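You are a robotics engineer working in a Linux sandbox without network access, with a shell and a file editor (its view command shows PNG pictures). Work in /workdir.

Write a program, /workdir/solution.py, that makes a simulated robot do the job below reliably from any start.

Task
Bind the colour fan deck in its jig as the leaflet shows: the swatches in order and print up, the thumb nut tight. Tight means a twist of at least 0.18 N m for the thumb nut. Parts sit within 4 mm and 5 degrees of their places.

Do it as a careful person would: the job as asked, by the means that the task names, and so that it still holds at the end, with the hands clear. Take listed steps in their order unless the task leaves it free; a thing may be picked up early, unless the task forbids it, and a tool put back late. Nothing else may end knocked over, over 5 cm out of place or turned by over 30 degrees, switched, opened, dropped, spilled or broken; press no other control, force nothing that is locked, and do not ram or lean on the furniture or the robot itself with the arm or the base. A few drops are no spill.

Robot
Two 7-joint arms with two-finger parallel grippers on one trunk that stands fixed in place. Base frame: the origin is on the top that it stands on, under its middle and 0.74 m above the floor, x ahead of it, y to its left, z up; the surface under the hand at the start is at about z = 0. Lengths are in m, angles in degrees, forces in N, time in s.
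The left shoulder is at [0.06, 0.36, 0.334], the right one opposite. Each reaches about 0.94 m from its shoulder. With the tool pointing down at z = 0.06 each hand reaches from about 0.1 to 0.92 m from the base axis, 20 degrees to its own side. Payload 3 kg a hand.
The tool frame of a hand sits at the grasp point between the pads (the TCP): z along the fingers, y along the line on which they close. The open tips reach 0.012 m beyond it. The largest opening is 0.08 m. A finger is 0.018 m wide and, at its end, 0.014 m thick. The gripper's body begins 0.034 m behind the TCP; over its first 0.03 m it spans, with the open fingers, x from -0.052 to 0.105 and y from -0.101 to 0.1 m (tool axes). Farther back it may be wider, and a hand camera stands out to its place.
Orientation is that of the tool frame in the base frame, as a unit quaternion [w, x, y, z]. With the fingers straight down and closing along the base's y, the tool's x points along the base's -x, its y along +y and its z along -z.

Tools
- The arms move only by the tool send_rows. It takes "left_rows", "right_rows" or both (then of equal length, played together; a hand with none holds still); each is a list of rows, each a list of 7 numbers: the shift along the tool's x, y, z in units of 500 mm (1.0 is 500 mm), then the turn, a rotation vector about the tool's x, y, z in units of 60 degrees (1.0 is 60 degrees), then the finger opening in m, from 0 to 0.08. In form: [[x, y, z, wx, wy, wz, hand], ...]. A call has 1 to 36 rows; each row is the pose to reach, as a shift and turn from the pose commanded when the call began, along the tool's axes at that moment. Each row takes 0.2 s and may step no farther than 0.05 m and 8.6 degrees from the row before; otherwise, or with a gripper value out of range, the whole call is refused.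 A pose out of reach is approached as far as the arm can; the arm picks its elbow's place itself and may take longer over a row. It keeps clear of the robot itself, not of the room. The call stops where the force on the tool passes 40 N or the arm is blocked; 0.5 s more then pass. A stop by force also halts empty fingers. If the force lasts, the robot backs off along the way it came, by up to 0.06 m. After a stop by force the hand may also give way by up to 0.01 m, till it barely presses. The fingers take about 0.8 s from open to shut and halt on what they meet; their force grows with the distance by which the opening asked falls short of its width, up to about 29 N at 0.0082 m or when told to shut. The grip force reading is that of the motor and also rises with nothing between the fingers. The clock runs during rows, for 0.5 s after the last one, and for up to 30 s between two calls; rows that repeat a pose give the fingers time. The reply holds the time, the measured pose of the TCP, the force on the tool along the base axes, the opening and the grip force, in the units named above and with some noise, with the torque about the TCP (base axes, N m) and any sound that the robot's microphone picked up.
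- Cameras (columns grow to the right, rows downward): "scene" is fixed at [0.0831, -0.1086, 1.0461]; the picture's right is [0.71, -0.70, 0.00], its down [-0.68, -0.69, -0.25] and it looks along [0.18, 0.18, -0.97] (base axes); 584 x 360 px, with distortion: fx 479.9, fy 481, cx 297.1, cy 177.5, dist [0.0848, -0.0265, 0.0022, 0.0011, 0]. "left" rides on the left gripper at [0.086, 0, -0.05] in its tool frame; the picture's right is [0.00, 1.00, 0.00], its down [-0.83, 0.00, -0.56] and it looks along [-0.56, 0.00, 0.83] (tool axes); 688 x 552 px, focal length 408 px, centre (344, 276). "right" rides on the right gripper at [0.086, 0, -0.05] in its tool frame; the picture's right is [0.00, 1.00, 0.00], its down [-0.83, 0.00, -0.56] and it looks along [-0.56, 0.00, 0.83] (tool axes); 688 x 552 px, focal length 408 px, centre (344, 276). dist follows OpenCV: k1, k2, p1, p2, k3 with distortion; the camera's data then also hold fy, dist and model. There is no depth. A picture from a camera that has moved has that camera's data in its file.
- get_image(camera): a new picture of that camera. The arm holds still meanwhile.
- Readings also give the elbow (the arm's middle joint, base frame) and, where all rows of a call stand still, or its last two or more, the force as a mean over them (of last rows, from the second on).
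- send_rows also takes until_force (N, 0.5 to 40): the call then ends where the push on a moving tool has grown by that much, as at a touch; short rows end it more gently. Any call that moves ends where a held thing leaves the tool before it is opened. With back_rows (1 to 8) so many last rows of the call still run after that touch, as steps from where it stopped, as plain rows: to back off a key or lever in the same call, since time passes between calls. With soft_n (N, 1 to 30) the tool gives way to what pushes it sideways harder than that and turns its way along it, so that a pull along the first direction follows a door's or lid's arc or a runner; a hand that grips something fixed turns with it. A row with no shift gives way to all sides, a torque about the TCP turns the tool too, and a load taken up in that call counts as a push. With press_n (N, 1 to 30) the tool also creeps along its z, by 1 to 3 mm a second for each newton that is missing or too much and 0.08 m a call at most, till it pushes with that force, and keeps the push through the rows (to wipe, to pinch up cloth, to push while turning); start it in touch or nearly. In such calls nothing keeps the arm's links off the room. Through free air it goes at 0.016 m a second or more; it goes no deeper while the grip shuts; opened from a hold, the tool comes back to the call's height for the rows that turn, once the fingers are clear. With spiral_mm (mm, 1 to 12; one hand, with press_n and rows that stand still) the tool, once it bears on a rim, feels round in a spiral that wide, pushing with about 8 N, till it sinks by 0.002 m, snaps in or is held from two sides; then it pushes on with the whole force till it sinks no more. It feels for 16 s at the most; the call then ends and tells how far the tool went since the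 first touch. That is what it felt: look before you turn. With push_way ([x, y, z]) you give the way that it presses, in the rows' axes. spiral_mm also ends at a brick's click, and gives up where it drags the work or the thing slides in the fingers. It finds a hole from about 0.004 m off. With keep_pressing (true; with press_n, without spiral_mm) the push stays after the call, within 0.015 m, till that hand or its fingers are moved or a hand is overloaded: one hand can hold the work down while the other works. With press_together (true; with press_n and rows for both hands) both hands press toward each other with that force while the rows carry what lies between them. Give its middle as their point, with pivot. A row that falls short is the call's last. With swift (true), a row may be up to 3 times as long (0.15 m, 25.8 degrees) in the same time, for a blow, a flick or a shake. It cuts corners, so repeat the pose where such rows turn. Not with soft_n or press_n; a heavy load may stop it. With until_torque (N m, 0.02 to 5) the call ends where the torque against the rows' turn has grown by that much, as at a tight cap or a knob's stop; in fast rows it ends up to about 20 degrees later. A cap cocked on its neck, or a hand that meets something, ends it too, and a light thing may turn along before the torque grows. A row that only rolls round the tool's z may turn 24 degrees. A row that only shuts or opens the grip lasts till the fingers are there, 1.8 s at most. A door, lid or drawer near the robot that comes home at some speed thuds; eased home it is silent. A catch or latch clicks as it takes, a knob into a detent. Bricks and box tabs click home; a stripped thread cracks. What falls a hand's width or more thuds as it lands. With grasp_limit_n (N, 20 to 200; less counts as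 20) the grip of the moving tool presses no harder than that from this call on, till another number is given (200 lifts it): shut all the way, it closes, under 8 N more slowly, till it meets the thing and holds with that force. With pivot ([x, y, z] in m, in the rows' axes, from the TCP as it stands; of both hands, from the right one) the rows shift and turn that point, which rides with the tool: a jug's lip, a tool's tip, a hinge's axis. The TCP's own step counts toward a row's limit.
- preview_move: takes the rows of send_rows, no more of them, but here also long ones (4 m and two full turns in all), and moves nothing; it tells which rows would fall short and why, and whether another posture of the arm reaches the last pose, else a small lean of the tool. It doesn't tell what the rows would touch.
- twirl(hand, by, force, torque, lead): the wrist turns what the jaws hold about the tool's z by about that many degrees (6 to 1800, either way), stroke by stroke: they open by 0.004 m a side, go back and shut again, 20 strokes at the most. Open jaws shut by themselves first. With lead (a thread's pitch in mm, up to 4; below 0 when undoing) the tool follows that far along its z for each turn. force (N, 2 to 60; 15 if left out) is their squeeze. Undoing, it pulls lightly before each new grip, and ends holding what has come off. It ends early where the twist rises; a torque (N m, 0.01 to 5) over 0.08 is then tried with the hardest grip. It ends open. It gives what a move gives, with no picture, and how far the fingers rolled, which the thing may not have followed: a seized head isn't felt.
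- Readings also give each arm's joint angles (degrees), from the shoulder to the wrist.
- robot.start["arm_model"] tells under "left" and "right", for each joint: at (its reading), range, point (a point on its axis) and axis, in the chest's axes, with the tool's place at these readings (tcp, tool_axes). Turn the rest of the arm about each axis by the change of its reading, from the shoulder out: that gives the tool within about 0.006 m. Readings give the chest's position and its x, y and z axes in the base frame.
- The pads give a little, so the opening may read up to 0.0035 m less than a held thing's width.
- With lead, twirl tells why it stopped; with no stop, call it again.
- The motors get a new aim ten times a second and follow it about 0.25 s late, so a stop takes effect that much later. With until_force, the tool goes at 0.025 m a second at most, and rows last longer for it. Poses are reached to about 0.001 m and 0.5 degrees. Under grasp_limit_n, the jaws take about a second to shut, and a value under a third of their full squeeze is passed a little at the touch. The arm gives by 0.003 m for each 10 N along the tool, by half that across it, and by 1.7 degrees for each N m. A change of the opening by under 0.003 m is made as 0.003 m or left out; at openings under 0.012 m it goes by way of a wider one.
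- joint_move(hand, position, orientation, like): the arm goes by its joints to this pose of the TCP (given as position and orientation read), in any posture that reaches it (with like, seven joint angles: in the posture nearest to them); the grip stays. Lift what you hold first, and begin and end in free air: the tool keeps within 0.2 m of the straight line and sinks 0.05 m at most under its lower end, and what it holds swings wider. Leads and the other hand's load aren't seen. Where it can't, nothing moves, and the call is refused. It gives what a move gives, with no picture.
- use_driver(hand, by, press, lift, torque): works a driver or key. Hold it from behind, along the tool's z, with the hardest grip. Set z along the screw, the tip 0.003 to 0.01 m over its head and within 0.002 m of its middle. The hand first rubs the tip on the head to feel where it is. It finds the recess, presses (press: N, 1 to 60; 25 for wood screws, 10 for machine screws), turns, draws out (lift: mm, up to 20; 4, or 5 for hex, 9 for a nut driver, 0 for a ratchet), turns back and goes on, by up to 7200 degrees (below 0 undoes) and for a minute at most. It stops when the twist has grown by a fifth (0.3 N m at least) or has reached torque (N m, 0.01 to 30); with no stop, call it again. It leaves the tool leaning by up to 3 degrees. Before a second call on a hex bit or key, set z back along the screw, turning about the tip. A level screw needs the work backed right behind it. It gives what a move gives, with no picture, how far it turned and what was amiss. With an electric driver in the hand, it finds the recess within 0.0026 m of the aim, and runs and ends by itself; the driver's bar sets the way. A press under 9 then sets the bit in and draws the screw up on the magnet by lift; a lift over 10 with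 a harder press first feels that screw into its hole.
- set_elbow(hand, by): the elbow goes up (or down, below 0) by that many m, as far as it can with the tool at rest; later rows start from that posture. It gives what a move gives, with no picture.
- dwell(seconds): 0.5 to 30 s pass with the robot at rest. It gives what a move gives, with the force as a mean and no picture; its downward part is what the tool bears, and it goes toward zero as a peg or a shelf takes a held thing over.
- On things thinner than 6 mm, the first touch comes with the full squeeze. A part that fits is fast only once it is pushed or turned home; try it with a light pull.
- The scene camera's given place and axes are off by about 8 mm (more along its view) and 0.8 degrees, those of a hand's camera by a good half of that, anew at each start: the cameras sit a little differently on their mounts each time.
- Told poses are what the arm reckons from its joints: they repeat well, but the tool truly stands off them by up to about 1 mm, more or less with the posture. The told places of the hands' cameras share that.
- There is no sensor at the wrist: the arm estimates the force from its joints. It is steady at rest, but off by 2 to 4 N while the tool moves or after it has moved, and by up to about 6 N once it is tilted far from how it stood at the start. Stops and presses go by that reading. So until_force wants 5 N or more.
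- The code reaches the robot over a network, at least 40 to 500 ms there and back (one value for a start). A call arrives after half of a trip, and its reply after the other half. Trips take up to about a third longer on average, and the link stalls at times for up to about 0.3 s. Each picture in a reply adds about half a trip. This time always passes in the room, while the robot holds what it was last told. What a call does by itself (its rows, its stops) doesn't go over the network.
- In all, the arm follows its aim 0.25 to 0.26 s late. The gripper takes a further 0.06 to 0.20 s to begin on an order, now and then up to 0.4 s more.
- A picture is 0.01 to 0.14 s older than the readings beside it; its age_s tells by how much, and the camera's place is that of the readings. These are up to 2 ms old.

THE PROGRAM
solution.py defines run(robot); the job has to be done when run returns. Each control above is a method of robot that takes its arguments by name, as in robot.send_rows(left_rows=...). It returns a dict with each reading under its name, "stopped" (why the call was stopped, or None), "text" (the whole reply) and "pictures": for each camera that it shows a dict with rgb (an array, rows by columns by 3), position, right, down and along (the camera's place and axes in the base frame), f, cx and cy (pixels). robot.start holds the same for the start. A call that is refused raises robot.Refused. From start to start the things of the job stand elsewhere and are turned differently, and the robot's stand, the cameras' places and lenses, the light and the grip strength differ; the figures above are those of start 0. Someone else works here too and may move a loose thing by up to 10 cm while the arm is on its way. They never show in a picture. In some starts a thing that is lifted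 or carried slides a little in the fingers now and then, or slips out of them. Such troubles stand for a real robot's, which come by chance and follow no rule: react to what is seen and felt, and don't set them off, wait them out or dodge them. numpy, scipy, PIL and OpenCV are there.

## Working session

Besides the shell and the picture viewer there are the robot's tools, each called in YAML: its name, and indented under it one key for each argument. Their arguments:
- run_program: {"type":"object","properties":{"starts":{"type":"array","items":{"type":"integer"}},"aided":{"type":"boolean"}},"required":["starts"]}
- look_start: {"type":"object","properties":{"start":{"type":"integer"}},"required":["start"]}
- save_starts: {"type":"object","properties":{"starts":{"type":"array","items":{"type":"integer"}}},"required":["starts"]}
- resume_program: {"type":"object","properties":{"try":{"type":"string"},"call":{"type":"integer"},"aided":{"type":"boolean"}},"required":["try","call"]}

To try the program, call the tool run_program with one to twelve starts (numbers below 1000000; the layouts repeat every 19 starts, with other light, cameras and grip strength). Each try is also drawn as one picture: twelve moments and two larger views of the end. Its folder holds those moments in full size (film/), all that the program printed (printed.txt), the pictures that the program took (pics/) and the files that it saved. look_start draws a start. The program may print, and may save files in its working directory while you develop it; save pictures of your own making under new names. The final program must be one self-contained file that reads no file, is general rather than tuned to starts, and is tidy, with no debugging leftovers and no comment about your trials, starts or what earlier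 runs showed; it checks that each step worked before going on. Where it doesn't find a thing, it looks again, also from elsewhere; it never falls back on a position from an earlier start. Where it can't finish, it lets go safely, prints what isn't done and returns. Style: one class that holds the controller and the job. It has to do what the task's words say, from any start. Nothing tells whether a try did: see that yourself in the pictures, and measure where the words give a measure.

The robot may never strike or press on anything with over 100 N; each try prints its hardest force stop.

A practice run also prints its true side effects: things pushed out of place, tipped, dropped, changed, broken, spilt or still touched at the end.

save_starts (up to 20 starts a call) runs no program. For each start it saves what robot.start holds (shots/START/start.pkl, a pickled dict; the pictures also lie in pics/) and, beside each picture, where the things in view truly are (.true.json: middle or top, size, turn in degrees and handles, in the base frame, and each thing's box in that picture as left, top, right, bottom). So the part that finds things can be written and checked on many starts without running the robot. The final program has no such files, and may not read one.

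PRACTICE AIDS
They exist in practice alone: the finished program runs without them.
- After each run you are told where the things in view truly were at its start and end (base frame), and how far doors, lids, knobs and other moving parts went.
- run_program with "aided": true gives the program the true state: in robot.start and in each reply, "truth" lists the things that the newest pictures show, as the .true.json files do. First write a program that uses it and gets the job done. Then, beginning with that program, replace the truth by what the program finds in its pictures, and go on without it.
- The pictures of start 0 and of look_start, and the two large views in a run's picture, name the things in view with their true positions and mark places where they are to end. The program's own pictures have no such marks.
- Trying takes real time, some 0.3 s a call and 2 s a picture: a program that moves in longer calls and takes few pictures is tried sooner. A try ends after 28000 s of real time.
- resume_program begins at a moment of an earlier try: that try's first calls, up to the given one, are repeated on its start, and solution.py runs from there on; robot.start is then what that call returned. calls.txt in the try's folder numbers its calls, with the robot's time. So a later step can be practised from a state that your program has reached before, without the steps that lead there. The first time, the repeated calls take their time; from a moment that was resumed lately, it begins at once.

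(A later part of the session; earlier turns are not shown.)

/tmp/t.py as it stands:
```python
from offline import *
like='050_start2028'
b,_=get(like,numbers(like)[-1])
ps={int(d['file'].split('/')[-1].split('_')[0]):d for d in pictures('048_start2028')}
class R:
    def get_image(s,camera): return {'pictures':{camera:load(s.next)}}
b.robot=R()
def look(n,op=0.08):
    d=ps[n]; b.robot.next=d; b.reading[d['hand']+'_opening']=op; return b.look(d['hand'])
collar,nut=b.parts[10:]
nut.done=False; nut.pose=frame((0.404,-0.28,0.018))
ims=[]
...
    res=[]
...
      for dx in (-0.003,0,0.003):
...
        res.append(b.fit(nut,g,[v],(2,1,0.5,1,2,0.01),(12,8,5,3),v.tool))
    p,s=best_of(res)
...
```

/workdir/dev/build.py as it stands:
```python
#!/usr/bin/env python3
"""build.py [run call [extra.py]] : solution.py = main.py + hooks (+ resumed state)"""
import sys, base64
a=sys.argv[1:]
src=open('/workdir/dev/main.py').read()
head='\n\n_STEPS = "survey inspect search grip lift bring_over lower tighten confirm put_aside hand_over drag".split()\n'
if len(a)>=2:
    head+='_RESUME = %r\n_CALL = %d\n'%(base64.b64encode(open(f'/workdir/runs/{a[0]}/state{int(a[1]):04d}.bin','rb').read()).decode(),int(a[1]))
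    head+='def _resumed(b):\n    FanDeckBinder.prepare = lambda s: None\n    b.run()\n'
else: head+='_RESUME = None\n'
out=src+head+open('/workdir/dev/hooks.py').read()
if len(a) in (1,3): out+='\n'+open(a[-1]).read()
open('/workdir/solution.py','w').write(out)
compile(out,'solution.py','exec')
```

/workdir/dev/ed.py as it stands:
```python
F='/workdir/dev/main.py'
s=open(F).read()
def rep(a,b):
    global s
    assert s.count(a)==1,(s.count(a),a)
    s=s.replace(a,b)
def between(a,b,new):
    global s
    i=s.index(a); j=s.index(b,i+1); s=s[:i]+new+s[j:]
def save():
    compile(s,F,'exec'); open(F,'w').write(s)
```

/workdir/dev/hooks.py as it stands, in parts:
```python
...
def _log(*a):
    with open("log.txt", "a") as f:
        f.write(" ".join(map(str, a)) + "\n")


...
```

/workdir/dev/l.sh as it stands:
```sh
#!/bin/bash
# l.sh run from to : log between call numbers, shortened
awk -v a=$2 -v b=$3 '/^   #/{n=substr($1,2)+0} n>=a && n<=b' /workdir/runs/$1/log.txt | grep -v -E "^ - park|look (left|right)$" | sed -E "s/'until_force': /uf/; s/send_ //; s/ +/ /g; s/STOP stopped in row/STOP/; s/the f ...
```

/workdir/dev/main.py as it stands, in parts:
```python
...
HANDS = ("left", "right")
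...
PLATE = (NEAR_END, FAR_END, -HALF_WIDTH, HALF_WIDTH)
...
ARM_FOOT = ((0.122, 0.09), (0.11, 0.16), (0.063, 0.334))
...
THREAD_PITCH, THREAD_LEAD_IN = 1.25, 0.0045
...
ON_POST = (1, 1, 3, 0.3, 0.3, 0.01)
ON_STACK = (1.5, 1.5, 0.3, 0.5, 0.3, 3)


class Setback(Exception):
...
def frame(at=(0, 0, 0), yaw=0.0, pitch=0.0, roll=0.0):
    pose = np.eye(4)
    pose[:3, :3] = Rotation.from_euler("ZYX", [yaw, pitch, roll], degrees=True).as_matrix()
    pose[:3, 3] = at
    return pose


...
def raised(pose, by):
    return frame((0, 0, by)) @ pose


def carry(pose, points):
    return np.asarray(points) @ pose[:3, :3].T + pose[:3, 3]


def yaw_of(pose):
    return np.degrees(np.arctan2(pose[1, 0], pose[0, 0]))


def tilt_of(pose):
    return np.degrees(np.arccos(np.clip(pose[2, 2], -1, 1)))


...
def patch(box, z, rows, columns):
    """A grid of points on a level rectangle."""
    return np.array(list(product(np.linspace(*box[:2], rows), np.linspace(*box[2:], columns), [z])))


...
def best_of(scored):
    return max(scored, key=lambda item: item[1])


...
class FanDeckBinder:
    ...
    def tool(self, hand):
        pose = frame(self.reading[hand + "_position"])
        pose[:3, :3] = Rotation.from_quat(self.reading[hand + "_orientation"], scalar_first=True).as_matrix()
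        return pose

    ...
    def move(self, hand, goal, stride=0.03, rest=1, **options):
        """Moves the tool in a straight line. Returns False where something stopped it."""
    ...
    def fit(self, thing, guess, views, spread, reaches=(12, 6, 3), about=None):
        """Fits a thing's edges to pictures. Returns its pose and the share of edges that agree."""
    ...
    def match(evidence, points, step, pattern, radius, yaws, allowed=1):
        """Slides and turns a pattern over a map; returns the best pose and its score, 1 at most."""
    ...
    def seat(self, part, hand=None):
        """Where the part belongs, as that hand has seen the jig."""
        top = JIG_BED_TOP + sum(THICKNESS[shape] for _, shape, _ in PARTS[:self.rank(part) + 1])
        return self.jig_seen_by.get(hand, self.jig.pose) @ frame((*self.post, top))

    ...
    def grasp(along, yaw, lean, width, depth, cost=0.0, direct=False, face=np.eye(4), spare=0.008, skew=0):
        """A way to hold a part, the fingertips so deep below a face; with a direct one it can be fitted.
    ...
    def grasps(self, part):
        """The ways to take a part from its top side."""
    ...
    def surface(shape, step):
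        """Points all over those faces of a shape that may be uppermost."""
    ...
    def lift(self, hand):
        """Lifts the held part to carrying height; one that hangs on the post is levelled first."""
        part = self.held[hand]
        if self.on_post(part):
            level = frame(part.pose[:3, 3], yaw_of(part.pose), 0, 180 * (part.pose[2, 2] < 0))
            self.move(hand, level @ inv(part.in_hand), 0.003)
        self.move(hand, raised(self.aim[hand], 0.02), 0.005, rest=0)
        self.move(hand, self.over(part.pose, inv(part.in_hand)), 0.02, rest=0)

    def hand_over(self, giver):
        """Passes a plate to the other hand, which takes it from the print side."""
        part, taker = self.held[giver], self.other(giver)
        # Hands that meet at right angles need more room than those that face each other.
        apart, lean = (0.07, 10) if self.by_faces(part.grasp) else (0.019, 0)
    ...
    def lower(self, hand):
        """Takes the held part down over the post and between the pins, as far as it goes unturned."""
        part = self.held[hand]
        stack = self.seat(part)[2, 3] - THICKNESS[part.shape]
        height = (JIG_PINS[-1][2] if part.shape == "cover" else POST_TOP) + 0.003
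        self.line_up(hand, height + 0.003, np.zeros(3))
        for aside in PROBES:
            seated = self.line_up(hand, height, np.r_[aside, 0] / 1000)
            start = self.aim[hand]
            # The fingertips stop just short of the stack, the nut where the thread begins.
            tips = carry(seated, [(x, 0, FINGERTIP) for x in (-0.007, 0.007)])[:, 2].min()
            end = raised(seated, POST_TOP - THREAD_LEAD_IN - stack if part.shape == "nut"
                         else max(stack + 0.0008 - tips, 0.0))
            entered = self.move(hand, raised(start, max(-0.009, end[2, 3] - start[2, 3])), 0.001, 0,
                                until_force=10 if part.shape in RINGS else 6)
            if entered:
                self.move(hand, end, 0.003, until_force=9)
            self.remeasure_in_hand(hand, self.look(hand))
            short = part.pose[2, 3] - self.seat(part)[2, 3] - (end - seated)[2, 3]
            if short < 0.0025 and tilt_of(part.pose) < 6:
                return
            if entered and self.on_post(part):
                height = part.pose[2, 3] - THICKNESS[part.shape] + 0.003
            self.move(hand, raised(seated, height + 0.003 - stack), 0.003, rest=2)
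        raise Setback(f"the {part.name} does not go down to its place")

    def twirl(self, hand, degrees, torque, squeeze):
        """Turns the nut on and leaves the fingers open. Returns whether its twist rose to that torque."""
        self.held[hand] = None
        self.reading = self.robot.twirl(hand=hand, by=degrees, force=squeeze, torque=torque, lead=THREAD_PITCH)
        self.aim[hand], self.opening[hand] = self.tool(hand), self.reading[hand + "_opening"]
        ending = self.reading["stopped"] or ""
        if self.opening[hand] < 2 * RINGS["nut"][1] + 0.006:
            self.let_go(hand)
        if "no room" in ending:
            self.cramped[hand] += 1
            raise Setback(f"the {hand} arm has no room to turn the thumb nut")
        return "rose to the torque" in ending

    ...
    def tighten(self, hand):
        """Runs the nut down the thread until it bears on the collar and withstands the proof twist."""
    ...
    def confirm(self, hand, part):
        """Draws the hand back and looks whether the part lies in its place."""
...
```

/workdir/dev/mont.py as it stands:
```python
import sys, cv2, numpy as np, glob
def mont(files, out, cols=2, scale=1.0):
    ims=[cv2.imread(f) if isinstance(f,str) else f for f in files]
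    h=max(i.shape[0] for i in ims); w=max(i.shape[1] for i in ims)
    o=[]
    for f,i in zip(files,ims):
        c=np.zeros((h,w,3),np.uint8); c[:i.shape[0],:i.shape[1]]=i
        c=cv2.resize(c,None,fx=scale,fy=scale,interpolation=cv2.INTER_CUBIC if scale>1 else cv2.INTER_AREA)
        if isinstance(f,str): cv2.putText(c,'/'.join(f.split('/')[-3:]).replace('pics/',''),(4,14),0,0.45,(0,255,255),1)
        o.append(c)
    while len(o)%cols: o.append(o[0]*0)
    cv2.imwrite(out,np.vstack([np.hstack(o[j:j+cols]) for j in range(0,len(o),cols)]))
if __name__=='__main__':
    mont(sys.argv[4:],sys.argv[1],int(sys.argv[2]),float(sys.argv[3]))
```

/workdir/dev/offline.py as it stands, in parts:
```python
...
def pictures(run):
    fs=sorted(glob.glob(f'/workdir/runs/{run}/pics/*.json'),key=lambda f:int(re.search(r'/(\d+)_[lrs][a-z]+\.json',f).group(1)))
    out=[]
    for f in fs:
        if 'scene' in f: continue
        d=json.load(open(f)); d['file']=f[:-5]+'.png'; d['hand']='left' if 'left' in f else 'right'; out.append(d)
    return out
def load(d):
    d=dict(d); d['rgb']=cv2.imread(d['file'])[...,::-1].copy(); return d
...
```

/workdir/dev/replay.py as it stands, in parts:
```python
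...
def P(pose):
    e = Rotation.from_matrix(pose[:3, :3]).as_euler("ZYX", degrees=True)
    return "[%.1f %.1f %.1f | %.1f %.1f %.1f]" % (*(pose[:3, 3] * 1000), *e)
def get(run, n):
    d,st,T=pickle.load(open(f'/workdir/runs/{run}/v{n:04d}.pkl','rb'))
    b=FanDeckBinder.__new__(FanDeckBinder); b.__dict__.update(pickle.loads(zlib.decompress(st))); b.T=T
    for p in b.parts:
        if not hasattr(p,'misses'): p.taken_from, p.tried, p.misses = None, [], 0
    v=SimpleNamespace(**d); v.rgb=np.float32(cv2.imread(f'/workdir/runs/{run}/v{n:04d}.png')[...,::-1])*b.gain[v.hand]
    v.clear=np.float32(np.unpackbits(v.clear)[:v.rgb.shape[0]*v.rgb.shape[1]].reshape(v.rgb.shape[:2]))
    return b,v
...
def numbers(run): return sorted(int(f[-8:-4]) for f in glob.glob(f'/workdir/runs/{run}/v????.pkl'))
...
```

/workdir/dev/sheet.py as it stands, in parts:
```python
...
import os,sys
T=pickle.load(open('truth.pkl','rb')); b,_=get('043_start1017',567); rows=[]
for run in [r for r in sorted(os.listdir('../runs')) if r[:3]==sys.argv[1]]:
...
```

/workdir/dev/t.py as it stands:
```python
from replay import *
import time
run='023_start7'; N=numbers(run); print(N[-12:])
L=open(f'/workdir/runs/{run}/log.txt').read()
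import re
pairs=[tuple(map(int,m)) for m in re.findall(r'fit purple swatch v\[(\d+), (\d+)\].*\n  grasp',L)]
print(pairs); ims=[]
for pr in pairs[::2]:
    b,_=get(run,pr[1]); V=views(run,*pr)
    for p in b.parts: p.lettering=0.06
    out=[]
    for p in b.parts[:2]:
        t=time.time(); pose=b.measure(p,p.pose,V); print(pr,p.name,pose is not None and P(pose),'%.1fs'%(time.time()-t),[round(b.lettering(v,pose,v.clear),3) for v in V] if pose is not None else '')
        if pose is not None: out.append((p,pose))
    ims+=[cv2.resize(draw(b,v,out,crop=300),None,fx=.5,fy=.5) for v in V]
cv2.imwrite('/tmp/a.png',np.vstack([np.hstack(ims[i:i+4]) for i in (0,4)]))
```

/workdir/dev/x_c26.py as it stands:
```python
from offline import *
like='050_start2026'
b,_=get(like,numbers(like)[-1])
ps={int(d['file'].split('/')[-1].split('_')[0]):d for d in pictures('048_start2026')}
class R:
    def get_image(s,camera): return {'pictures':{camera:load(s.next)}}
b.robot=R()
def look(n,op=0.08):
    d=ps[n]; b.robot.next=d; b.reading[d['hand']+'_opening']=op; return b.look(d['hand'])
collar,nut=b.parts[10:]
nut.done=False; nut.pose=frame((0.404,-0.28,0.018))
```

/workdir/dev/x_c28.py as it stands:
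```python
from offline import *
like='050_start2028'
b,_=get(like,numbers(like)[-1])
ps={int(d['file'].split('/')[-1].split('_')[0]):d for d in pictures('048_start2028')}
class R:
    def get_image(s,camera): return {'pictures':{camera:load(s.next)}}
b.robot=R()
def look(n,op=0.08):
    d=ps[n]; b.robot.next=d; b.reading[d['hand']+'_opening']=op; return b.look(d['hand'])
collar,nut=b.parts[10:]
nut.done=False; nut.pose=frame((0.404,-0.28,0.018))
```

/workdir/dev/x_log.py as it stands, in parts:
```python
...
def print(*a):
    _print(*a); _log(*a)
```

```bash
cd /workdir/dev; sed 's/2026/2028/g' x_c26.py > x_c28.py; cat x_c28.py - > /tmp/t.py <<'E'
ims=[]
for n in (469,471,475,477,482,522,524,527,529,533):
    v=look(n,0.0245); b.held={'left':None,'right':None}; b.held[v.hand]=nut
    res=[]
    for pitch in (-30,-20,-10,0,10,20,30):
      for dx in (-0.003,0,0.003):
        g=v.tool@frame((dx,0,0.002),pitch=pitch)@frame(roll=180)
        res.append(b.fit(nut,g,[v],(2,1,0.5,1,2,0.01),(12,8,5,3),v.tool))
    p,s=best_of(res)
    print(n,'tool',P(v.tool),'nut',P(p),'share %.2f'%(s))
    im=np.uint8(np.clip(v.rgb,0,255))[190:440,230:460,::-1].copy(); cv2.putText(im,str(n),(3,14),0,.5,(0,255,255)); ims.append(im)
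mont(ims,'/tmp/a.png',5,1.0)
E
python3 - < /tmp/t.py
```

```text
469 tool [286.5 -30.2 116.3 | -165.2 -18.2 -179.9] nut [286.8 -30.2 112.6 | -165.1 1.0 0.2] share 1.00
471 tool [287.2 -30.1 101.8 | -165.1 -18.1 179.5] nut [286.3 -30.4 99.6 | -165.2 -1.1 -0.3] share 0.76
475 tool [288.1 -29.2 93.5 | -165.0 -18.0 179.5] nut [289.3 -28.9 90.8 | -165.0 -16.2 -0.9] share 0.98
477 tool [287.9 -29.7 98.8 | -165.1 -18.1 179.5] nut [289.9 -29.2 95.0 | -165.2 -15.7 -1.2] share 1.00
482 tool [387.3 171.4 115.8 | 172.5 -2.9 -179.4] nut [390.2 170.9 112.7 | 172.5 -0.5 0.1] share 0.94
522 tool [289.1 -29.1 111.3 | 179.8 -0.5 179.7] nut [292.7 -28.7 109.7 | 179.9 2.1 0.0] share 1.00
524 tool [288.7 -29.3 97.1 | 179.8 -0.1 179.5] nut [291.7 -28.9 95.9 | 179.8 1.7 -0.3] share 1.00
527 tool [289.3 -30.0 92.2 | 179.8 -0.1 179.5] nut [292.8 -29.6 90.9 | 179.8 -1.2 -0.3] share 0.98
529 tool [289.3 -30.0 96.6 | 179.8 -0.0 179.5] nut [292.8 -29.6 95.4 | 179.8 -1.1 -0.3] share 1.00
533 tool [287.2 -29.9 87.5 | 179.8 2.9 179.5] nut [291.4 -29.5 86.1 | 179.8 2.6 -0.3] share 1.00
```

View /tmp/a.png

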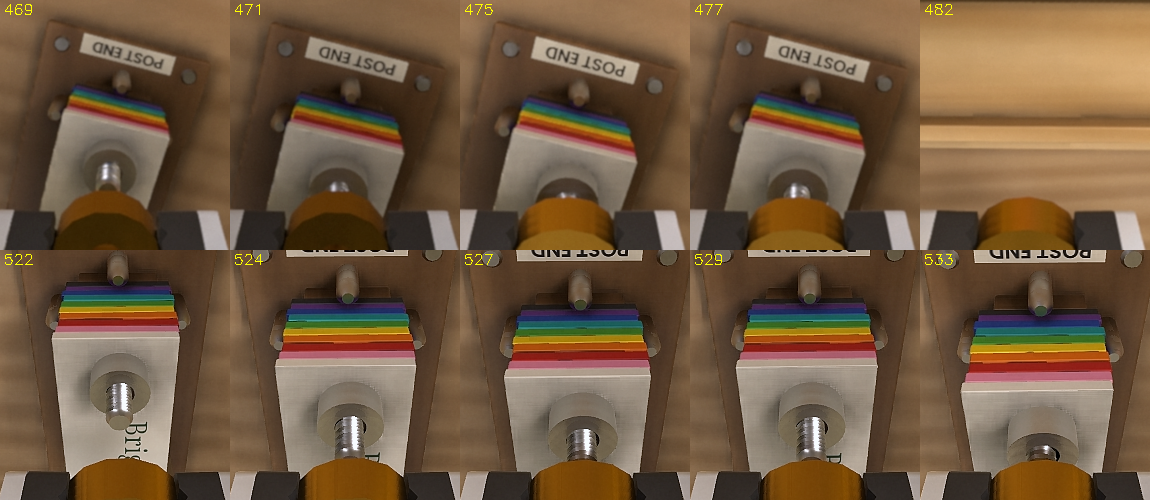

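```bash
cd /workdir/dev; cat > /tmp/m.py <<'E'
def rise_of(b,v):
    front=b.parts[9]; seat=b.seat(front,v.hand)
    out=[]
    for up in (0,0.006):
        p,s=b.fit(front,raised(seat,up),[v],(1.5,1.5,3,0.5,2,3),(16,8,4,3)); out+=[round(1000*(p-seat)[2,3],1),round(s,2)]
    return out
E
cat x_c26.py /tmp/m.py - > /tmp/t.py <<'E'
b.held['left']=nut; nut.in_hand=frame((0,0,0.001),roll=180)
for n in (491,494,496,499,501,506,511): print(n,*rise_of(b,look(n,0.0245)))
import re
R=[]
for f in sorted(glob.glob('/workdir/runs/03[89]_*/log.txt')+glob.glob('/workdir/runs/04[0-6]_*/log.txt')+glob.glob('/workdir/runs/050_*/log.txt')):
    L=open(f).read().split('\n'); run=f.split('/')[-2]
    k=[i for i,l in enumerate(L) if l.startswith('== install thumb')]
    if not k: continue
    on=False; ns=[]
    for l in L[k[0]:]:
        if l.startswith(' - '): on=l.startswith(' - lower')
        m=re.match(r'\s+#(\d+) look',l)
        if on and m: ns.append(int(m.group(1)))
    for n in ns[1:-1:2]:
        try: bb,v=get(run,n)
        except Exception as e: continue
        if bb.held[v.hand] is None or bb.held[v.hand].shape!='nut': continue
        r=rise_of(bb,v); R.append(r+[yaw_of(v.tool)])
        if (r[0] if r[1]>=r[3] else r[2])>1.5 or r[1]<0.6: print(run,n,'yaw %.0f'%yaw_of(v.tool),*r)
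R=np.array(R); print(len(R)); print(np.percentile(R[:,:4],(0,10,50,90,100),axis=0)); print(np.sort(180-abs(R[:,4])).round())
E
python3 - < /tmp/t.py
```

```text
491 -0.1 0.93 0.1 0.91
494 3.2 0.96 3.3 0.96
496 8.9 1.0 9.1 0.89
499 7.2 0.91 7.3 0.93
501 8.8 0.91 8.9 0.89
506 9.1 0.94 9.4 0.94
511 7.2 1.0 7.3 1.0
49
[[-3.5    0.75  -2.3    0.5  ]
 [-1.22   0.866 -0.8    0.74 ]
 [-0.6    1.    -0.3    0.98 ]
 [ 0.14   1.     0.66   1.   ]
 [ 1.3    1.     4.3    1.   ]]
[  0.   5.   5.   5.   5.   5.   5.  10.  10.  10.  10.  10.  10.  11.  15.  15.  15.  15.  15.  15.  20.  20.  20.  20.  20.  20.  20.  25.  25.  25.  25.  30.  30.  30.  40.  40.  40.  40.  40.
  40.  45.  45.  45.  45. 110. 115. 125. 125. 125.]
```

```bash
cd /workdir/dev; python3 - <<'E'
from offline import *
T=pickle.load(open('truth.pkl','rb'))
b,_=get('050_start2029',numbers('050_start2029')[0])
feet=[a['point'][0,:2] for a in b.arm.values()]; print(feet)
k=list(T)[0]
for lay in sorted(T):
    t=T[lay]; t=t.values() if isinstance(t,dict) else t
    out=[]
    for o in t:
        if 'swatch' in o['name'] or 'cover' in o['name']:
            p=frame(o['centre'],o.get('turn',o.get('yaw',o.get('turn_deg',0)))+90)
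            pts=carry(p,patch((-.0625,.0625,-.02,.02),0,26,9))
            d=min(norm(pts[:,:2]-f,axis=1).min() for f in feet)
            if d<0.135: out.append('%s %.0f'%(o['name'].split()[0],d*1000))
    if out: print(lay,out)
mont(['/workdir/runs/048_start2029/pics/000_scene.png']+sorted(glob.glob('/workdir/runs/049_start2029/film/*.png'))[-2:],'/tmp/a.png',2,0.8)
E
ls /workdir/runs/049_start2029/film
```

```text
[array([0.06, 0.36]), array([ 0.06, -0.36])]
1 ['blue 94', 'red 92']
2 ['back 126']
6 ['teal 118']
8 ['teal 132', 'pink 134']
9 ['back 104', 'blue 133', 'red 133']
10 ['back 114', 'blue 116', 'red 113']
12 ['red 120']
13 ['red 116']
14 ['red 125']
15 ['teal 83']
16 ['blue 117', 'red 118']
17 ['blue 133', 'red 131']
18 ['teal 96', 'red 133']
00_0s.png
01_18s.png
02_35s.png
03_62s.png
04_80s.png
05_111s.png
06_135s.png
07_158s.png
08_188s.png
09_224s.png
10_263s.png
11_306s.png
```

View /tmp/a.png

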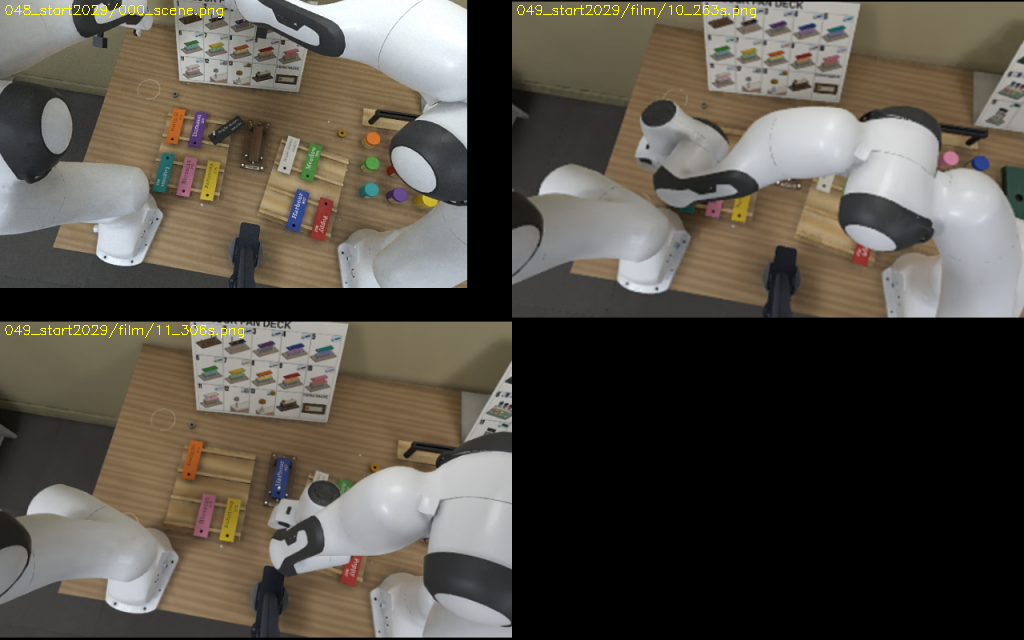

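```bash
cd /workdir/dev; python3 - <<'E'
from replay import *
import re
feet=np.array([(0.06,.36),(.06,-.36)])
rows=[]
for f in sorted(glob.glob('/workdir/runs/03[5-9]_*/log.txt')+glob.glob('/workdir/runs/04[0-6]_*/log.txt')+glob.glob('/workdir/runs/050_*/log.txt')):
    L=open(f).read().split('\n'); run=f.split('/')[-2]; last=None
    for i,l in enumerate(L):
        m=re.match(r'\s+fit (\w+) (swatch|cover) v.*? \[(\S+) (\S+) (\S+) \| (\S+)',l)
        if m: last=m
        if l.startswith(' - lift') and last and L[i-2].startswith('  fit '+last.group(1)):
            p=frame(np.float64(last.group(3,4,5))/1000,float(last.group(6)))
            pts=carry(p,patch(PLATE,0,26,9))[:,:2]
            D=norm(pts[:,None]-feet,axis=2); j,k=np.unravel_index(D.argmin(),D.shape)
            ih=next((x for x in L[i:i+40] if 'in hand' in x),None)
            if ih:
                v=re.findall(r'-?\d+\.\d',ih)
                rows.append((D.min()*1000,run,last.group(1),((pts[j]-feet[k])*1000).round(),L[i].split()[2][0],v[0],v[4]))
for r in sorted(rows,key=lambda r:r[0])[:24]: print('%.0f'%r[0],*r[1:])
print([ (round(r[0]),r[1],r[-1]) for r in rows if r[0]>125 and abs(float(r[-1]))>25], len(rows))
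E
```

```text
82 050_start2029 teal [ 68. -46.] r 23.2 -55.4
82 041_start72 teal [ 68. -46.] r 22.6 -55.2
92 041_start58 red [ 91. -13.] l 24.8 -22.8
92 044_start1046 red [ 91. -14.] l 22.9 -22.0
94 044_start1046 blue [91. 21.] l -66.0 9.5
94 041_start58 blue [91. 22.] l -48.4 37.0
95 038_start56 teal [ 47. -83.] r 27.8 -38.5
102 038_start47 back [74. 71.] l -81.0 9.7
107 041_start66 back [78. 74.] l -86.0 10.2
112 044_start1036 red [112. -12.] l 35.0 -0.4
113 038_start48 red [112. -11.] l 33.0 0.1
113 041_start63 teal [ 94. -63.] r 27.0 -0.1
114 044_start1055 red [113. -12.] l 32.8 -0.3
114 043_start1017 red [114. -12.] l 32.5 0.4
115 044_start1017 red [114. -13.] l 32.7 -0.2
116 044_start1036 blue [113.  23.] l -58.3 -0.2
116 038_start51 red [102.  55.] l 34.5 -0.1
116 041_start73 blue [116.  13.] l -59.4 0.2
116 044_start1055 blue [114.  23.] l -61.3 0.3
118 043_start1017 blue [115.  22.] l -61.6 0.1
118 038_start48 blue [115.  23.] l -61.2 0.2
118 041_start73 red [116. -22.] l 42.6 0.1
118 038_start54 blue [117.  15.] l -61.8 -0.1
118 044_start1017 blue [116.  23.] l -60.9 -0.1
[(321, '041_start72', '-35.0')] 432
```

```bash
cd /workdir/dev; python3 - <<'E'
from ed import *
rep('''        """Lifts the held part to carrying height; one that hangs on the post is levelled first."""''',
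'''        """Lifts the held part to carrying height, clear of the arms' feet; one on the post is levelled first."""''')
rep('''        self.move(hand, raised(self.aim[hand], 0.02), 0.005, rest=0)
''','''        self.move(hand, raised(self.aim[hand], 0.02), 0.005, rest=0)
        body = carry(part.pose, self.surface(part.shape, 0.004))
        away = min(((point - arm["point"][0])[:2] for point in body for arm in self.arm.values()), key=norm)
        lack = ARM_FOOT[0][0] - norm(away)
        if lack > 0.003:
            self.move(hand, frame((*away * lack / norm(away), 0.008)) @ self.aim[hand], 0.005, until_force=10)
''')
rep('''            if short < 0.0025 and tilt_of(part.pose) < 6:
                return
''','''            if short < 0.0025 and tilt_of(part.pose) < 6:
                return
            if part.shape == "nut" and self.thread_has_taken(hand, end):
                self.move(hand, end, 0.001, until_force=10)
                return
''')
rep('''    def twirl(self, hand,''','''    def thread_has_taken(self, hand, started):
        """Lifts the nut just over the post's height from where its thread starts; tells whether the stack follows."""
        self.move(hand, raised(started, THREAD_LEAD_IN + 0.001), 0.002, rest=2)
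        cover = self.parts[-3]
        seat = self.seat(cover, hand)
        pose, share = self.fit(cover, seat, [self.look(hand)], HANGING, (16, 8, 4, 3))
        return share > 0.6 and (pose - seat)[2, 3] > 0.0025

    def twirl(self, hand,''')
rep('''ON_STACK = (1.5, 1.5, 0.3, 0.5, 0.3, 3)
''','''ON_STACK = (1.5, 1.5, 0.3, 0.5, 0.3, 3)
HANGING = (1.5, 1.5, 3, 0.5, 2, 3)
''')
save()
E
ls ../runs/050_start2029/state* ../runs/050_start2026/state* | xargs -n1 basename | tr '\n' ' '; python3 - <<'E'
from offline import *
ps=pictures('048_start2026')[2:]
g=[int(l.split()[0]) for l in open('/workdir/runs/048_start2026/calls.txt') if 'get_image' in l]
print(len(ps),len(g)); print([(d['file'].split('/')[-1][:3],c) for d,c in zip(ps,g) if 470<int(d['file'].split('/')[-1][:3])<500])
E
cat x_one.py
```

```text
state0071.bin state0105.bin state0133.bin state0168.bin state0199.bin state0227.bin state0255.bin state0280.bin state0311.bin state0339.bin state0364.bin state0400.bin state0069.bin state0103.bin state0128.bin state0158.bin state0240.bin state0265.bin state0293.bin state0318.bin state0387.bin state0417.bin state0442.bin state0476.bin 162 162
[('472', 427), ('476', 431), ('478', 433), ('481', 436), ('489', 443), ('491', 445), ('494', 448), ('496', 450), ('499', 453)]
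print = lambda *a: _log(*a)
def _resumed(b):
    part = next(p for p in b.parts if not p.done)
    b.free_hands()
    b.search(part)
    b.install(part)
```

```bash
cd /workdir/dev; cat > x_taken.py <<'E'
print = lambda *a: _log(*a)
def _resumed(b):
    nut = b.parts[-1]
    b.reading = b.robot.start
    b.aim = {h: b.tool(h) for h in HANDS}
    b.opening = {"left": 0.0, "right": b.reading["right_opening"]}
    nut.grasp = b.grasps(nut)[0]
    nut.in_hand = inv(nut.grasp.pose)
    nut.taken_from = nut.pose
    b.held["left"] = nut
    b.settle = lambda *a: None
    def once(*a, **k):
        del b.move, b.settle
        return False
    b.move = once
    b.lower("left")
    b.tighten("left")
    b.confirm("left", nut)
E
./build.py 050_start2026 400 x_taken.py
```

```text
(no output)
```

resume_program:
  try: "048_start2026"
  call: 447
  aided: true

```text
start 2026: the program ran to its end; ended at 650 s after 1 calls; force stops 0; side effects: fan nut is still touched; picture: runs/052_start2026/film.png
truly, at the start (base frame, m): back cover middle [0.21, -0.117, 0.039], turned -11.0 degrees; purple swatch middle [0.357, 0.138, 0.016], turned -91.0 degrees; blue swatch middle [0.245, -0.277, 0.016], turned -92.0 degrees; teal swatch middle [0.199, 0.217, 0.016], turned 89.0 degrees; green swatch middle [0.404, -0.281, 0.016], turned -92.0 degrees; yellow swatch middle [0.195, 0.067, 0.016], turned -91.0 degrees; orange swatch middle [0.359, 0.213, 0.016], turned -91.0 degrees; red swatch middle [0.243, -0.352, 0.016], turned 88.0 degrees; pink swatch middle [0.197, 0.142, 0.016], turned -91.0 degrees; front cover middle [0.406, -0.206, 0.016], turned -92.0 degrees; spacer collar middle [0.129, -0.118, 0.005], turned 4.0 degrees; thumb nut middle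 [0.404, -0.336, 0.012], turned -112.0 degrees; leaflet middle [0.598, -0.067, 0.133], turned -88.0 degrees; ribbed drying board middle [0.325, -0.279, 0.007], turned -92.0 degrees; orange tester pot middle [0.404, -0.441, 0.026], turned -120.0 degrees; sign arch middle [0.479, -0.52, 0.048], turned -90.0 degrees
truly, at the end (base frame, m): back cover middle [0.335, -0.08, 0.051], turned -90.0 degrees; purple swatch middle [0.334, -0.08, 0.026], turned -90.0 degrees; blue swatch middle [0.334, -0.081, 0.03], turned -90.0 degrees; teal swatch middle [0.334, -0.08, 0.034], turned -90.0 degrees; green swatch middle [0.334, -0.08, 0.038], turned -90.0 degrees; yellow swatch middle [0.334, -0.08, 0.042], turned -90.0 degrees; orange swatch middle [0.334, -0.08, 0.046], turned -90.0 degrees; red swatch middle [0.334, -0.079, 0.05], turned -90.0 degrees; pink swatch middle [0.335, -0.08, 0.054], turned -90.0 degrees; front cover middle [0.335, -0.08, 0.058], turned -90.0 degrees; spacer collar middle [0.288, -0.08, 0.066], turned 84.0 degrees; thumb nut middle [0.288, -0.08, 0.084], turned 88.0 degrees; ribbed drying board middle [0.324, -0.279, 0.007], turned -92.0 degrees; ribbed drying board middle [0.277, 0.14, 0.007], turned -91.0 degrees; leaflet middle [0.598, -0.067, 0.133], turned -88.0 degrees; green tester pot middle [0.322, -0.441, 0.026], turned -105.0 degrees
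```

```bash
cd /workdir; cp dev/main_v8.py solution.py; dev/l.sh 052_start2026 0 999 150 | grep -E "#|front|SETBACK|END|Error|line"; sed -n 444,450p runs/048_start2026/calls.txt
```

```text
 File "solution.py", line 1942, in run
 File "solution.py", line 1965, in _resumed
 File "solution.py", line 1864, in new
 File "solution.py", line 1584, in lower
 self.line_up(hand, height + 0.003, np.zeros(3))
 File "solution.py", line 1568, in line_up
 File "solution.py", line 1871, in new
 File "solution.py", line 1887, in _looked
 File "solution.py", line 1878, in _state
AttributeError: Can't get local object '_resumed.<locals>.<lambda>'
 File "solution.py", line 1878, in _state
AttributeError: Can't get local object '_resumed.<locals>.<lambda>'
END calls 401 clock 0 real 1 cpu 1
444 646.2 s send_rows
445 646.3 s get_image
446 647.7 s send_rows
447 650.0 s send_rows
448 650.0 s get_image
449 651.6 s send_rows
450 651.7 s get_image
```

```bash
cd /workdir/dev; python3 - <<'E'
s=open('x_taken.py').read()
s=s.replace('''    b.settle = lambda *a: None
''','''    C = FanDeckBinder
    keep = C.move, C.settle
    C.settle = lambda *a: None
''').replace("del b.move, b.settle","C.move, C.settle = keep").replace("b.move = once","C.move = once")
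open('x_taken.py','w').write(s)
E
./build.py 050_start2026 400 x_taken.py
```

```text
(no output)
```

resume_program:
  try: "048_start2026"
  call: 447
  aided: true

```text
start 2026: the program ran to its end; ended at 856 s after 21 calls; force stops 0; side effects: none; picture: runs/053_start2026/film.png
truly, at the start (base frame, m): back cover middle [0.21, -0.117, 0.039], turned -11.0 degrees; purple swatch middle [0.357, 0.138, 0.016], turned -91.0 degrees; blue swatch middle [0.245, -0.277, 0.016], turned -92.0 degrees; teal swatch middle [0.199, 0.217, 0.016], turned 89.0 degrees; green swatch middle [0.404, -0.281, 0.016], turned -92.0 degrees; yellow swatch middle [0.195, 0.067, 0.016], turned -91.0 degrees; orange swatch middle [0.359, 0.213, 0.016], turned -91.0 degrees; red swatch middle [0.243, -0.352, 0.016], turned 88.0 degrees; pink swatch middle [0.197, 0.142, 0.016], turned -91.0 degrees; front cover middle [0.406, -0.206, 0.016], turned -92.0 degrees; spacer collar middle [0.129, -0.118, 0.005], turned 4.0 degrees; thumb nut middle [0.404, -0.336, 0.012], turned -112.0 degrees; leaflet middle [0.598, -0.067, 0.133], turned -88.0 degrees; ribbed drying board middle [0.325, -0.279, 0.007], turned -92.0 degrees; orange tester pot middle [0.404, -0.441, 0.026], turned -120.0 degrees; sign arch middle [0.479, -0.52, 0.048], turned -90.0 degrees
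truly, at the end (base frame, m): back cover middle [0.334, -0.08, 0.048], turned -90.0 degrees; purple swatch middle [0.334, -0.08, 0.024], turned -90.0 degrees; blue swatch middle [0.334, -0.081, 0.028], turned -89.0 degrees; teal swatch middle [0.334, -0.08, 0.032], turned -90.0 degrees; green swatch middle [0.334, -0.08, 0.036], turned -89.0 degrees; yellow swatch middle [0.334, -0.08, 0.04], turned -89.0 degrees; orange swatch middle [0.334, -0.08, 0.044], turned -89.0 degrees; red swatch middle [0.333, -0.08, 0.048], turned -90.0 degrees; pink swatch middle [0.333, -0.08, 0.052], turned -90.0 degrees; front cover middle [0.333, -0.08, 0.056], turned -90.0 degrees; spacer collar middle [0.287, -0.08, 0.062], turned 84.0 degrees; thumb nut middle [0.287, -0.08, 0.073], turned 53.0 degrees; ribbed drying board middle [0.324, -0.279, 0.007], turned -92.0 degrees; ribbed drying board middle [0.277, 0.14, 0.007], turned -91.0 degrees; leaflet middle [0.598, -0.067, 0.133], turned -88.0 degrees; green tester pot middle [0.322, -0.441, 0.026], turned -105.0 degrees
```

```bash
cd /workdir; cp dev/main_v8.py solution.py; dev/l.sh 053_start2026 0 999 150 | grep -E "#|front|SETBACK|END|Error|line"
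```

```text
 #404 652s l at [287.5 -79.1 93.4] F [2.5, -0.1, -1.3] op 0.0258 g 42 
 fit front cover v[405] [287.2 -78.2 62.6 | -0.2 0.1 0.2] share 0.95 moved 4.6 mm 0.2 deg T [-0.3 1.6 0.5]
 #406 654s l {uf10} at [287.4 -79.5 88.2] F [1.4, 0.1, 2.2] op 0.0257 g 42 
 #407 655s l {uf6} at [287.5 -79.6 88.1] F [1.1, 0.6, 5.3] op 0.0257 g 42 
 #408 723s twirl l {'by': 1080, 'force': 20, 'torque': 0.3, 'lead': 1.25} at [286.8 -78.9 84.5] F [-0.6, -1.5, 2.6] op 0.0406 g 0 
 #410 724s l at [288.1 -78.9 84.6] F [-0.5, -0.1, 0.6] op 0.0406 g 0 
 #411 789s twirl l {'by': 1080, 'force': 20, 'torque': 0.3, 'lead': 1.25} at [286.7 -78.9 81.9] F [0.8, -1.2, 1.6] op 0.0388 g 0 
 #413 790s l at [286.1 -79. 81.3] F [1.8, -0.2, 1.8] op 0.0388 g 0 
 #414 803s twirl l {'by': 30, 'force': 60, 'torque': 0.25, 'lead': 1.25} at [286. -79.1 81.4] F [0.6, 1.5, 0.8] op 0.0379 g 0 
 #415 828s twirl l {'by': 346, 'force': 20, 'torque': 0.3, 'lead': 1.25} at [285.9 -79.1 81.6] F [0.2, -0.1, 1.6] op 0.0409 g 0 STOP the twist at the 
 #417 829s l at [287.7 -77.5 80.6] F [-1.3, -0.6, 2.6] op 0.0409 g 0 
 #418 842s twirl l {'by': 30, 'force': 60, 'torque': 0.25, 'lead': 1.25} at [288.6 -77.1 80.7] F [1.4, 0.2, 1.4] op 0.0383 g 0 STOP the twist at the w
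 #419 854s twirl l {'by': 60, 'force': 60, 'torque': 0.38, 'lead': 1.25} at [289.6 -76.5 80.8] F [0.6, -3.0, 1.1] op 0.0383 g 0 STOP the twist at the 
 #420 856s l at [288.9 -77. 134.4] F [-0.4, -0.6, 0.3] op 0.0383 g 0 
END calls 421 clock 856.1 real 332 cpu 1
```

```bash
cd /workdir/dev; cp main.py main_v9.py; ./build.py
```

```text
(no output)
```

run_program:
  starts: [2034,2029,2032,66]
  aided: true

```text
start 2034: the program ran to its end; ended at 1150 s after 580 calls; force stops 0; side effects: none; picture: runs/054_start2034/film.png
truly, at the start (base frame, m): back cover middle [0.132, -0.098, 0.031], turned -120.0 degrees; purple swatch middle [0.373, 0.059, 0.016], turned -90.0 degrees; blue swatch middle [0.215, -0.32, 0.016], turned -91.0 degrees; teal swatch middle [0.212, 0.133, 0.016], turned 90.0 degrees; green swatch middle [0.375, -0.323, 0.016], turned -91.0 degrees; yellow swatch middle [0.214, -0.017, 0.016], turned -90.0 degrees; orange swatch middle [0.372, 0.134, 0.016], turned -90.0 degrees; red swatch middle [0.213, -0.395, 0.016], turned 89.0 degrees; pink swatch middle [0.213, 0.058, 0.016], turned -90.0 degrees; front cover middle [0.376, -0.248, 0.016], turned -91.0 degrees; spacer collar middle [0.113, -0.023, 0.005], turned -31.0 degrees; thumb nut middle [0.484, -0.401, 0.007], turned 16.0 degrees; leaflet middle [0.566, -0.117, 0.133], turned -91.0 degrees; sign arch middle [0.429, -0.57, 0.048], turned -90.0 degrees; orange tester pot middle [0.354, -0.491, 0.026], turned -120.0 degrees; ribbed drying board middle [0.295, -0.321, 0.007], turned -91.0 degrees
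truly, at the end (base frame, m): back cover middle [0.286, -0.13, 0.048], turned -90.0 degrees; purple swatch middle [0.286, -0.13, 0.024], turned -90.0 degrees; blue swatch middle [0.286, -0.13, 0.028], turned -90.0 degrees; teal swatch middle [0.286, -0.13, 0.032], turned -89.0 degrees; green swatch middle [0.286, -0.13, 0.036], turned -90.0 degrees; yellow swatch middle [0.286, -0.13, 0.04], turned -90.0 degrees; orange swatch middle [0.286, -0.13, 0.044], turned -90.0 degrees; red swatch middle [0.286, -0.13, 0.048], turned -89.0 degrees; pink swatch middle [0.286, -0.13, 0.052], turned -89.0 degrees; front cover middle [0.286, -0.13, 0.056], turned -89.0 degrees; spacer collar middle [0.239, -0.13, 0.062], turned 129.0 degrees; thumb nut middle [0.238, -0.13, 0.073], turned 177.0 degrees
Trying again: the back cover does not lie in its place.
Trying again: the thumb nut is no longer where it was.
Trying again: the right arm has no room to turn the thumb nut.
The fan deck is bound.

start 2029: the program ran to its end; ended at 953 s after 482 calls; force stops 0; side effects: none; picture: runs/054_start2029/film.png
truly, at the start (base frame, m): back cover middle [0.365, 0.124, 0.045], turned -134.0 degrees; purple swatch middle [0.351, 0.218, 0.016], turned -90.0 degrees; blue swatch middle [0.146, -0.138, 0.016], turned -100.0 degrees; teal swatch middle [0.191, 0.293, 0.016], turned 90.0 degrees; green swatch middle [0.303, -0.164, 0.016], turned -100.0 degrees; yellow swatch middle [0.19, 0.143, 0.016], turned -90.0 degrees; orange swatch middle [0.351, 0.293, 0.016], turned -90.0 degrees; red swatch middle [0.133, -0.212, 0.016], turned 80.0 degrees; pink swatch middle [0.191, 0.218, 0.016], turned -90.0 degrees; front cover middle [0.316, -0.091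, 0.016], turned -100.0 degrees; spacer collar middle [0.468, 0.324, 0.005], turned 43.0 degrees; thumb nut middle [0.422, -0.254, 0.007], turned -56.0 degrees; leaflet middle [0.634, 0.119, 0.133], turned -86.0 degrees; ribbed drying board middle [0.271, 0.218, 0.007], turned -90.0 degrees
truly, at the end (base frame, m): back cover middle [0.335, 0.02, 0.048], turned -90.0 degrees; purple swatch middle [0.335, 0.02, 0.024], turned -90.0 degrees; blue swatch middle [0.334, 0.02, 0.028], turned -89.0 degrees; teal swatch middle [0.334, 0.019, 0.032], turned -89.0 degrees; green swatch middle [0.334, 0.019, 0.036], turned -89.0 degrees; yellow swatch middle [0.335, 0.019, 0.04], turned -89.0 degrees; orange swatch middle [0.334, 0.02, 0.044], turned -89.0 degrees; red swatch middle [0.334, 0.02, 0.048], turned -89.0 degrees; pink swatch middle [0.334, 0.02, 0.052], turned -89.0 degrees; front cover middle [0.335, 0.02, 0.056], turned -90.0 degrees; spacer collar middle [0.287, 0.02, 0.062], turned 83.0 degrees; thumb nut middle [0.287, 0.019, 0.073], turned -7.0 degrees
The fan deck is bound.

start 2032: the program ran to its end; ended at 976 s after 444 calls; force stops 0; side effects: none; picture: runs/054_start2032/film.png
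truly, at the start (base frame, m): back cover middle [0.159, -0.066, 0.035], turned -95.0 degrees; purple swatch middle [0.315, 0.154, 0.016], turned -97.0 degrees; blue swatch middle [0.249, -0.228, 0.016], turned -89.0 degrees; teal swatch middle [0.166, 0.249, 0.016], turned 83.0 degrees; green swatch middle [0.409, -0.226, 0.016], turned -89.0 degrees; yellow swatch middle [0.146, 0.101, 0.016], turned -97.0 degrees; orange swatch middle [0.324, 0.229, 0.016], turned -97.0 degrees; red swatch middle [0.25, -0.303, 0.016], turned 91.0 degrees; pink swatch middle [0.156, 0.175, 0.016], turned -97.0 degrees; front cover middle [0.408, -0.151, 0.016], turned -89.0 degrees; spacer collar middle [0.431, 0.112, 0.005], turned 42.0 degrees; thumb nut middle [0.434, -0.077, 0.007], turned -159.0 degrees; leaflet middle [0.593, 0.01, 0.133], turned -90.0 degrees; sign arch middle [0.429, -0.47, 0.048], turned -90.0 degrees; ribbed drying board middle [0.329, -0.227, 0.007], turned -89.0 degrees; orange tester pot middle [0.354, -0.391, 0.026], turned -120.0 degrees
truly, at the end (base frame, m): back cover middle [0.285, -0.03, 0.048], turned -90.0 degrees; purple swatch middle [0.285, -0.03, 0.024], turned -89.0 degrees; blue swatch middle [0.284, -0.031, 0.028], turned -89.0 degrees; teal swatch middle [0.284, -0.03, 0.032], turned -89.0 degrees; green swatch middle [0.284, -0.03, 0.036], turned -89.0 degrees; yellow swatch middle [0.285, -0.03, 0.04], turned -89.0 degrees; orange swatch middle [0.284, -0.03, 0.044], turned -89.0 degrees; red swatch middle [0.284, -0.031, 0.048], turned -89.0 degrees; pink swatch middle [0.285, -0.03, 0.052], turned -89.0 degrees; front cover middle [0.284, -0.03, 0.056], turned -89.0 degrees; spacer collar middle [0.238, -0.031, 0.062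], turned 3.0 degrees; thumb nut middle [0.237, -0.031, 0.073], turned 149.0 degrees
The fan deck is bound.

start 66: the program ran to its end; ended at 903 s after 503 calls; force stops 0; side effects: none; picture: runs/054_start66/film.png
truly, at the start (base frame, m): back cover middle [0.178, -0.243, 0.039], turned -47.0 degrees; purple swatch middle [0.459, 0.082, 0.016], turned -96.0 degrees; blue swatch middle [0.254, -0.322, 0.016], turned -90.0 degrees; teal swatch middle [0.307, 0.173, 0.016], turned 84.0 degrees; green swatch middle [0.414, -0.323, 0.016], turned -90.0 degrees; yellow swatch middle [0.292, 0.024, 0.016], turned -96.0 degrees; orange swatch middle [0.466, 0.157, 0.016], turned -96.0 degrees; red swatch middle [0.254, -0.397, 0.016], turned 90.0 degrees; pink swatch middle [0.3, 0.098, 0.016], turned -96.0 degrees; front cover middle [0.415, -0.248, 0.016], turned -90.0 degrees; thumb nut middle [0.346, -0.192, 0.007], turned -120.0 degrees; leaflet middle [0.639, -0.13, 0.133], turned -90.0 degrees; ribbed drying board middle [0.334, -0.323, 0.007], turned -90.0 degrees; orange tester pot middle [0.404, -0.491, 0.026], turned -120.0 degrees; sign arch middle [0.479, -0.57, 0.048], turned -90.0 degrees; green tester pot middle [0.322, -0.491, 0.026], turned -105.0 degrees
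truly, at the end (base frame, m): back cover middle [0.335, -0.13, 0.048], turned -90.0 degrees; purple swatch middle [0.336, -0.131, 0.024], turned -90.0 degrees; blue swatch middle [0.336, -0.13, 0.028], turned -90.0 degrees; teal swatch middle [0.335, -0.13, 0.032], turned -90.0 degrees; green swatch middle [0.335, -0.13, 0.036], turned -90.0 degrees; yellow swatch middle [0.336, -0.13, 0.04], turned -90.0 degrees; orange swatch middle [0.336, -0.13, 0.044], turned -90.0 degrees; red swatch middle [0.335, -0.129, 0.048], turned -90.0 degrees; pink swatch middle [0.335, -0.13, 0.052], turned -90.0 degrees; front cover middle [0.335, -0.131, 0.056], turned -90.0 degrees; spacer collar middle [0.289, -0.13, 0.062], turned -121.0 degrees; thumb nut middle [0.288, -0.13, 0.073], turned 72.0 degrees
The fan deck is bound.
```

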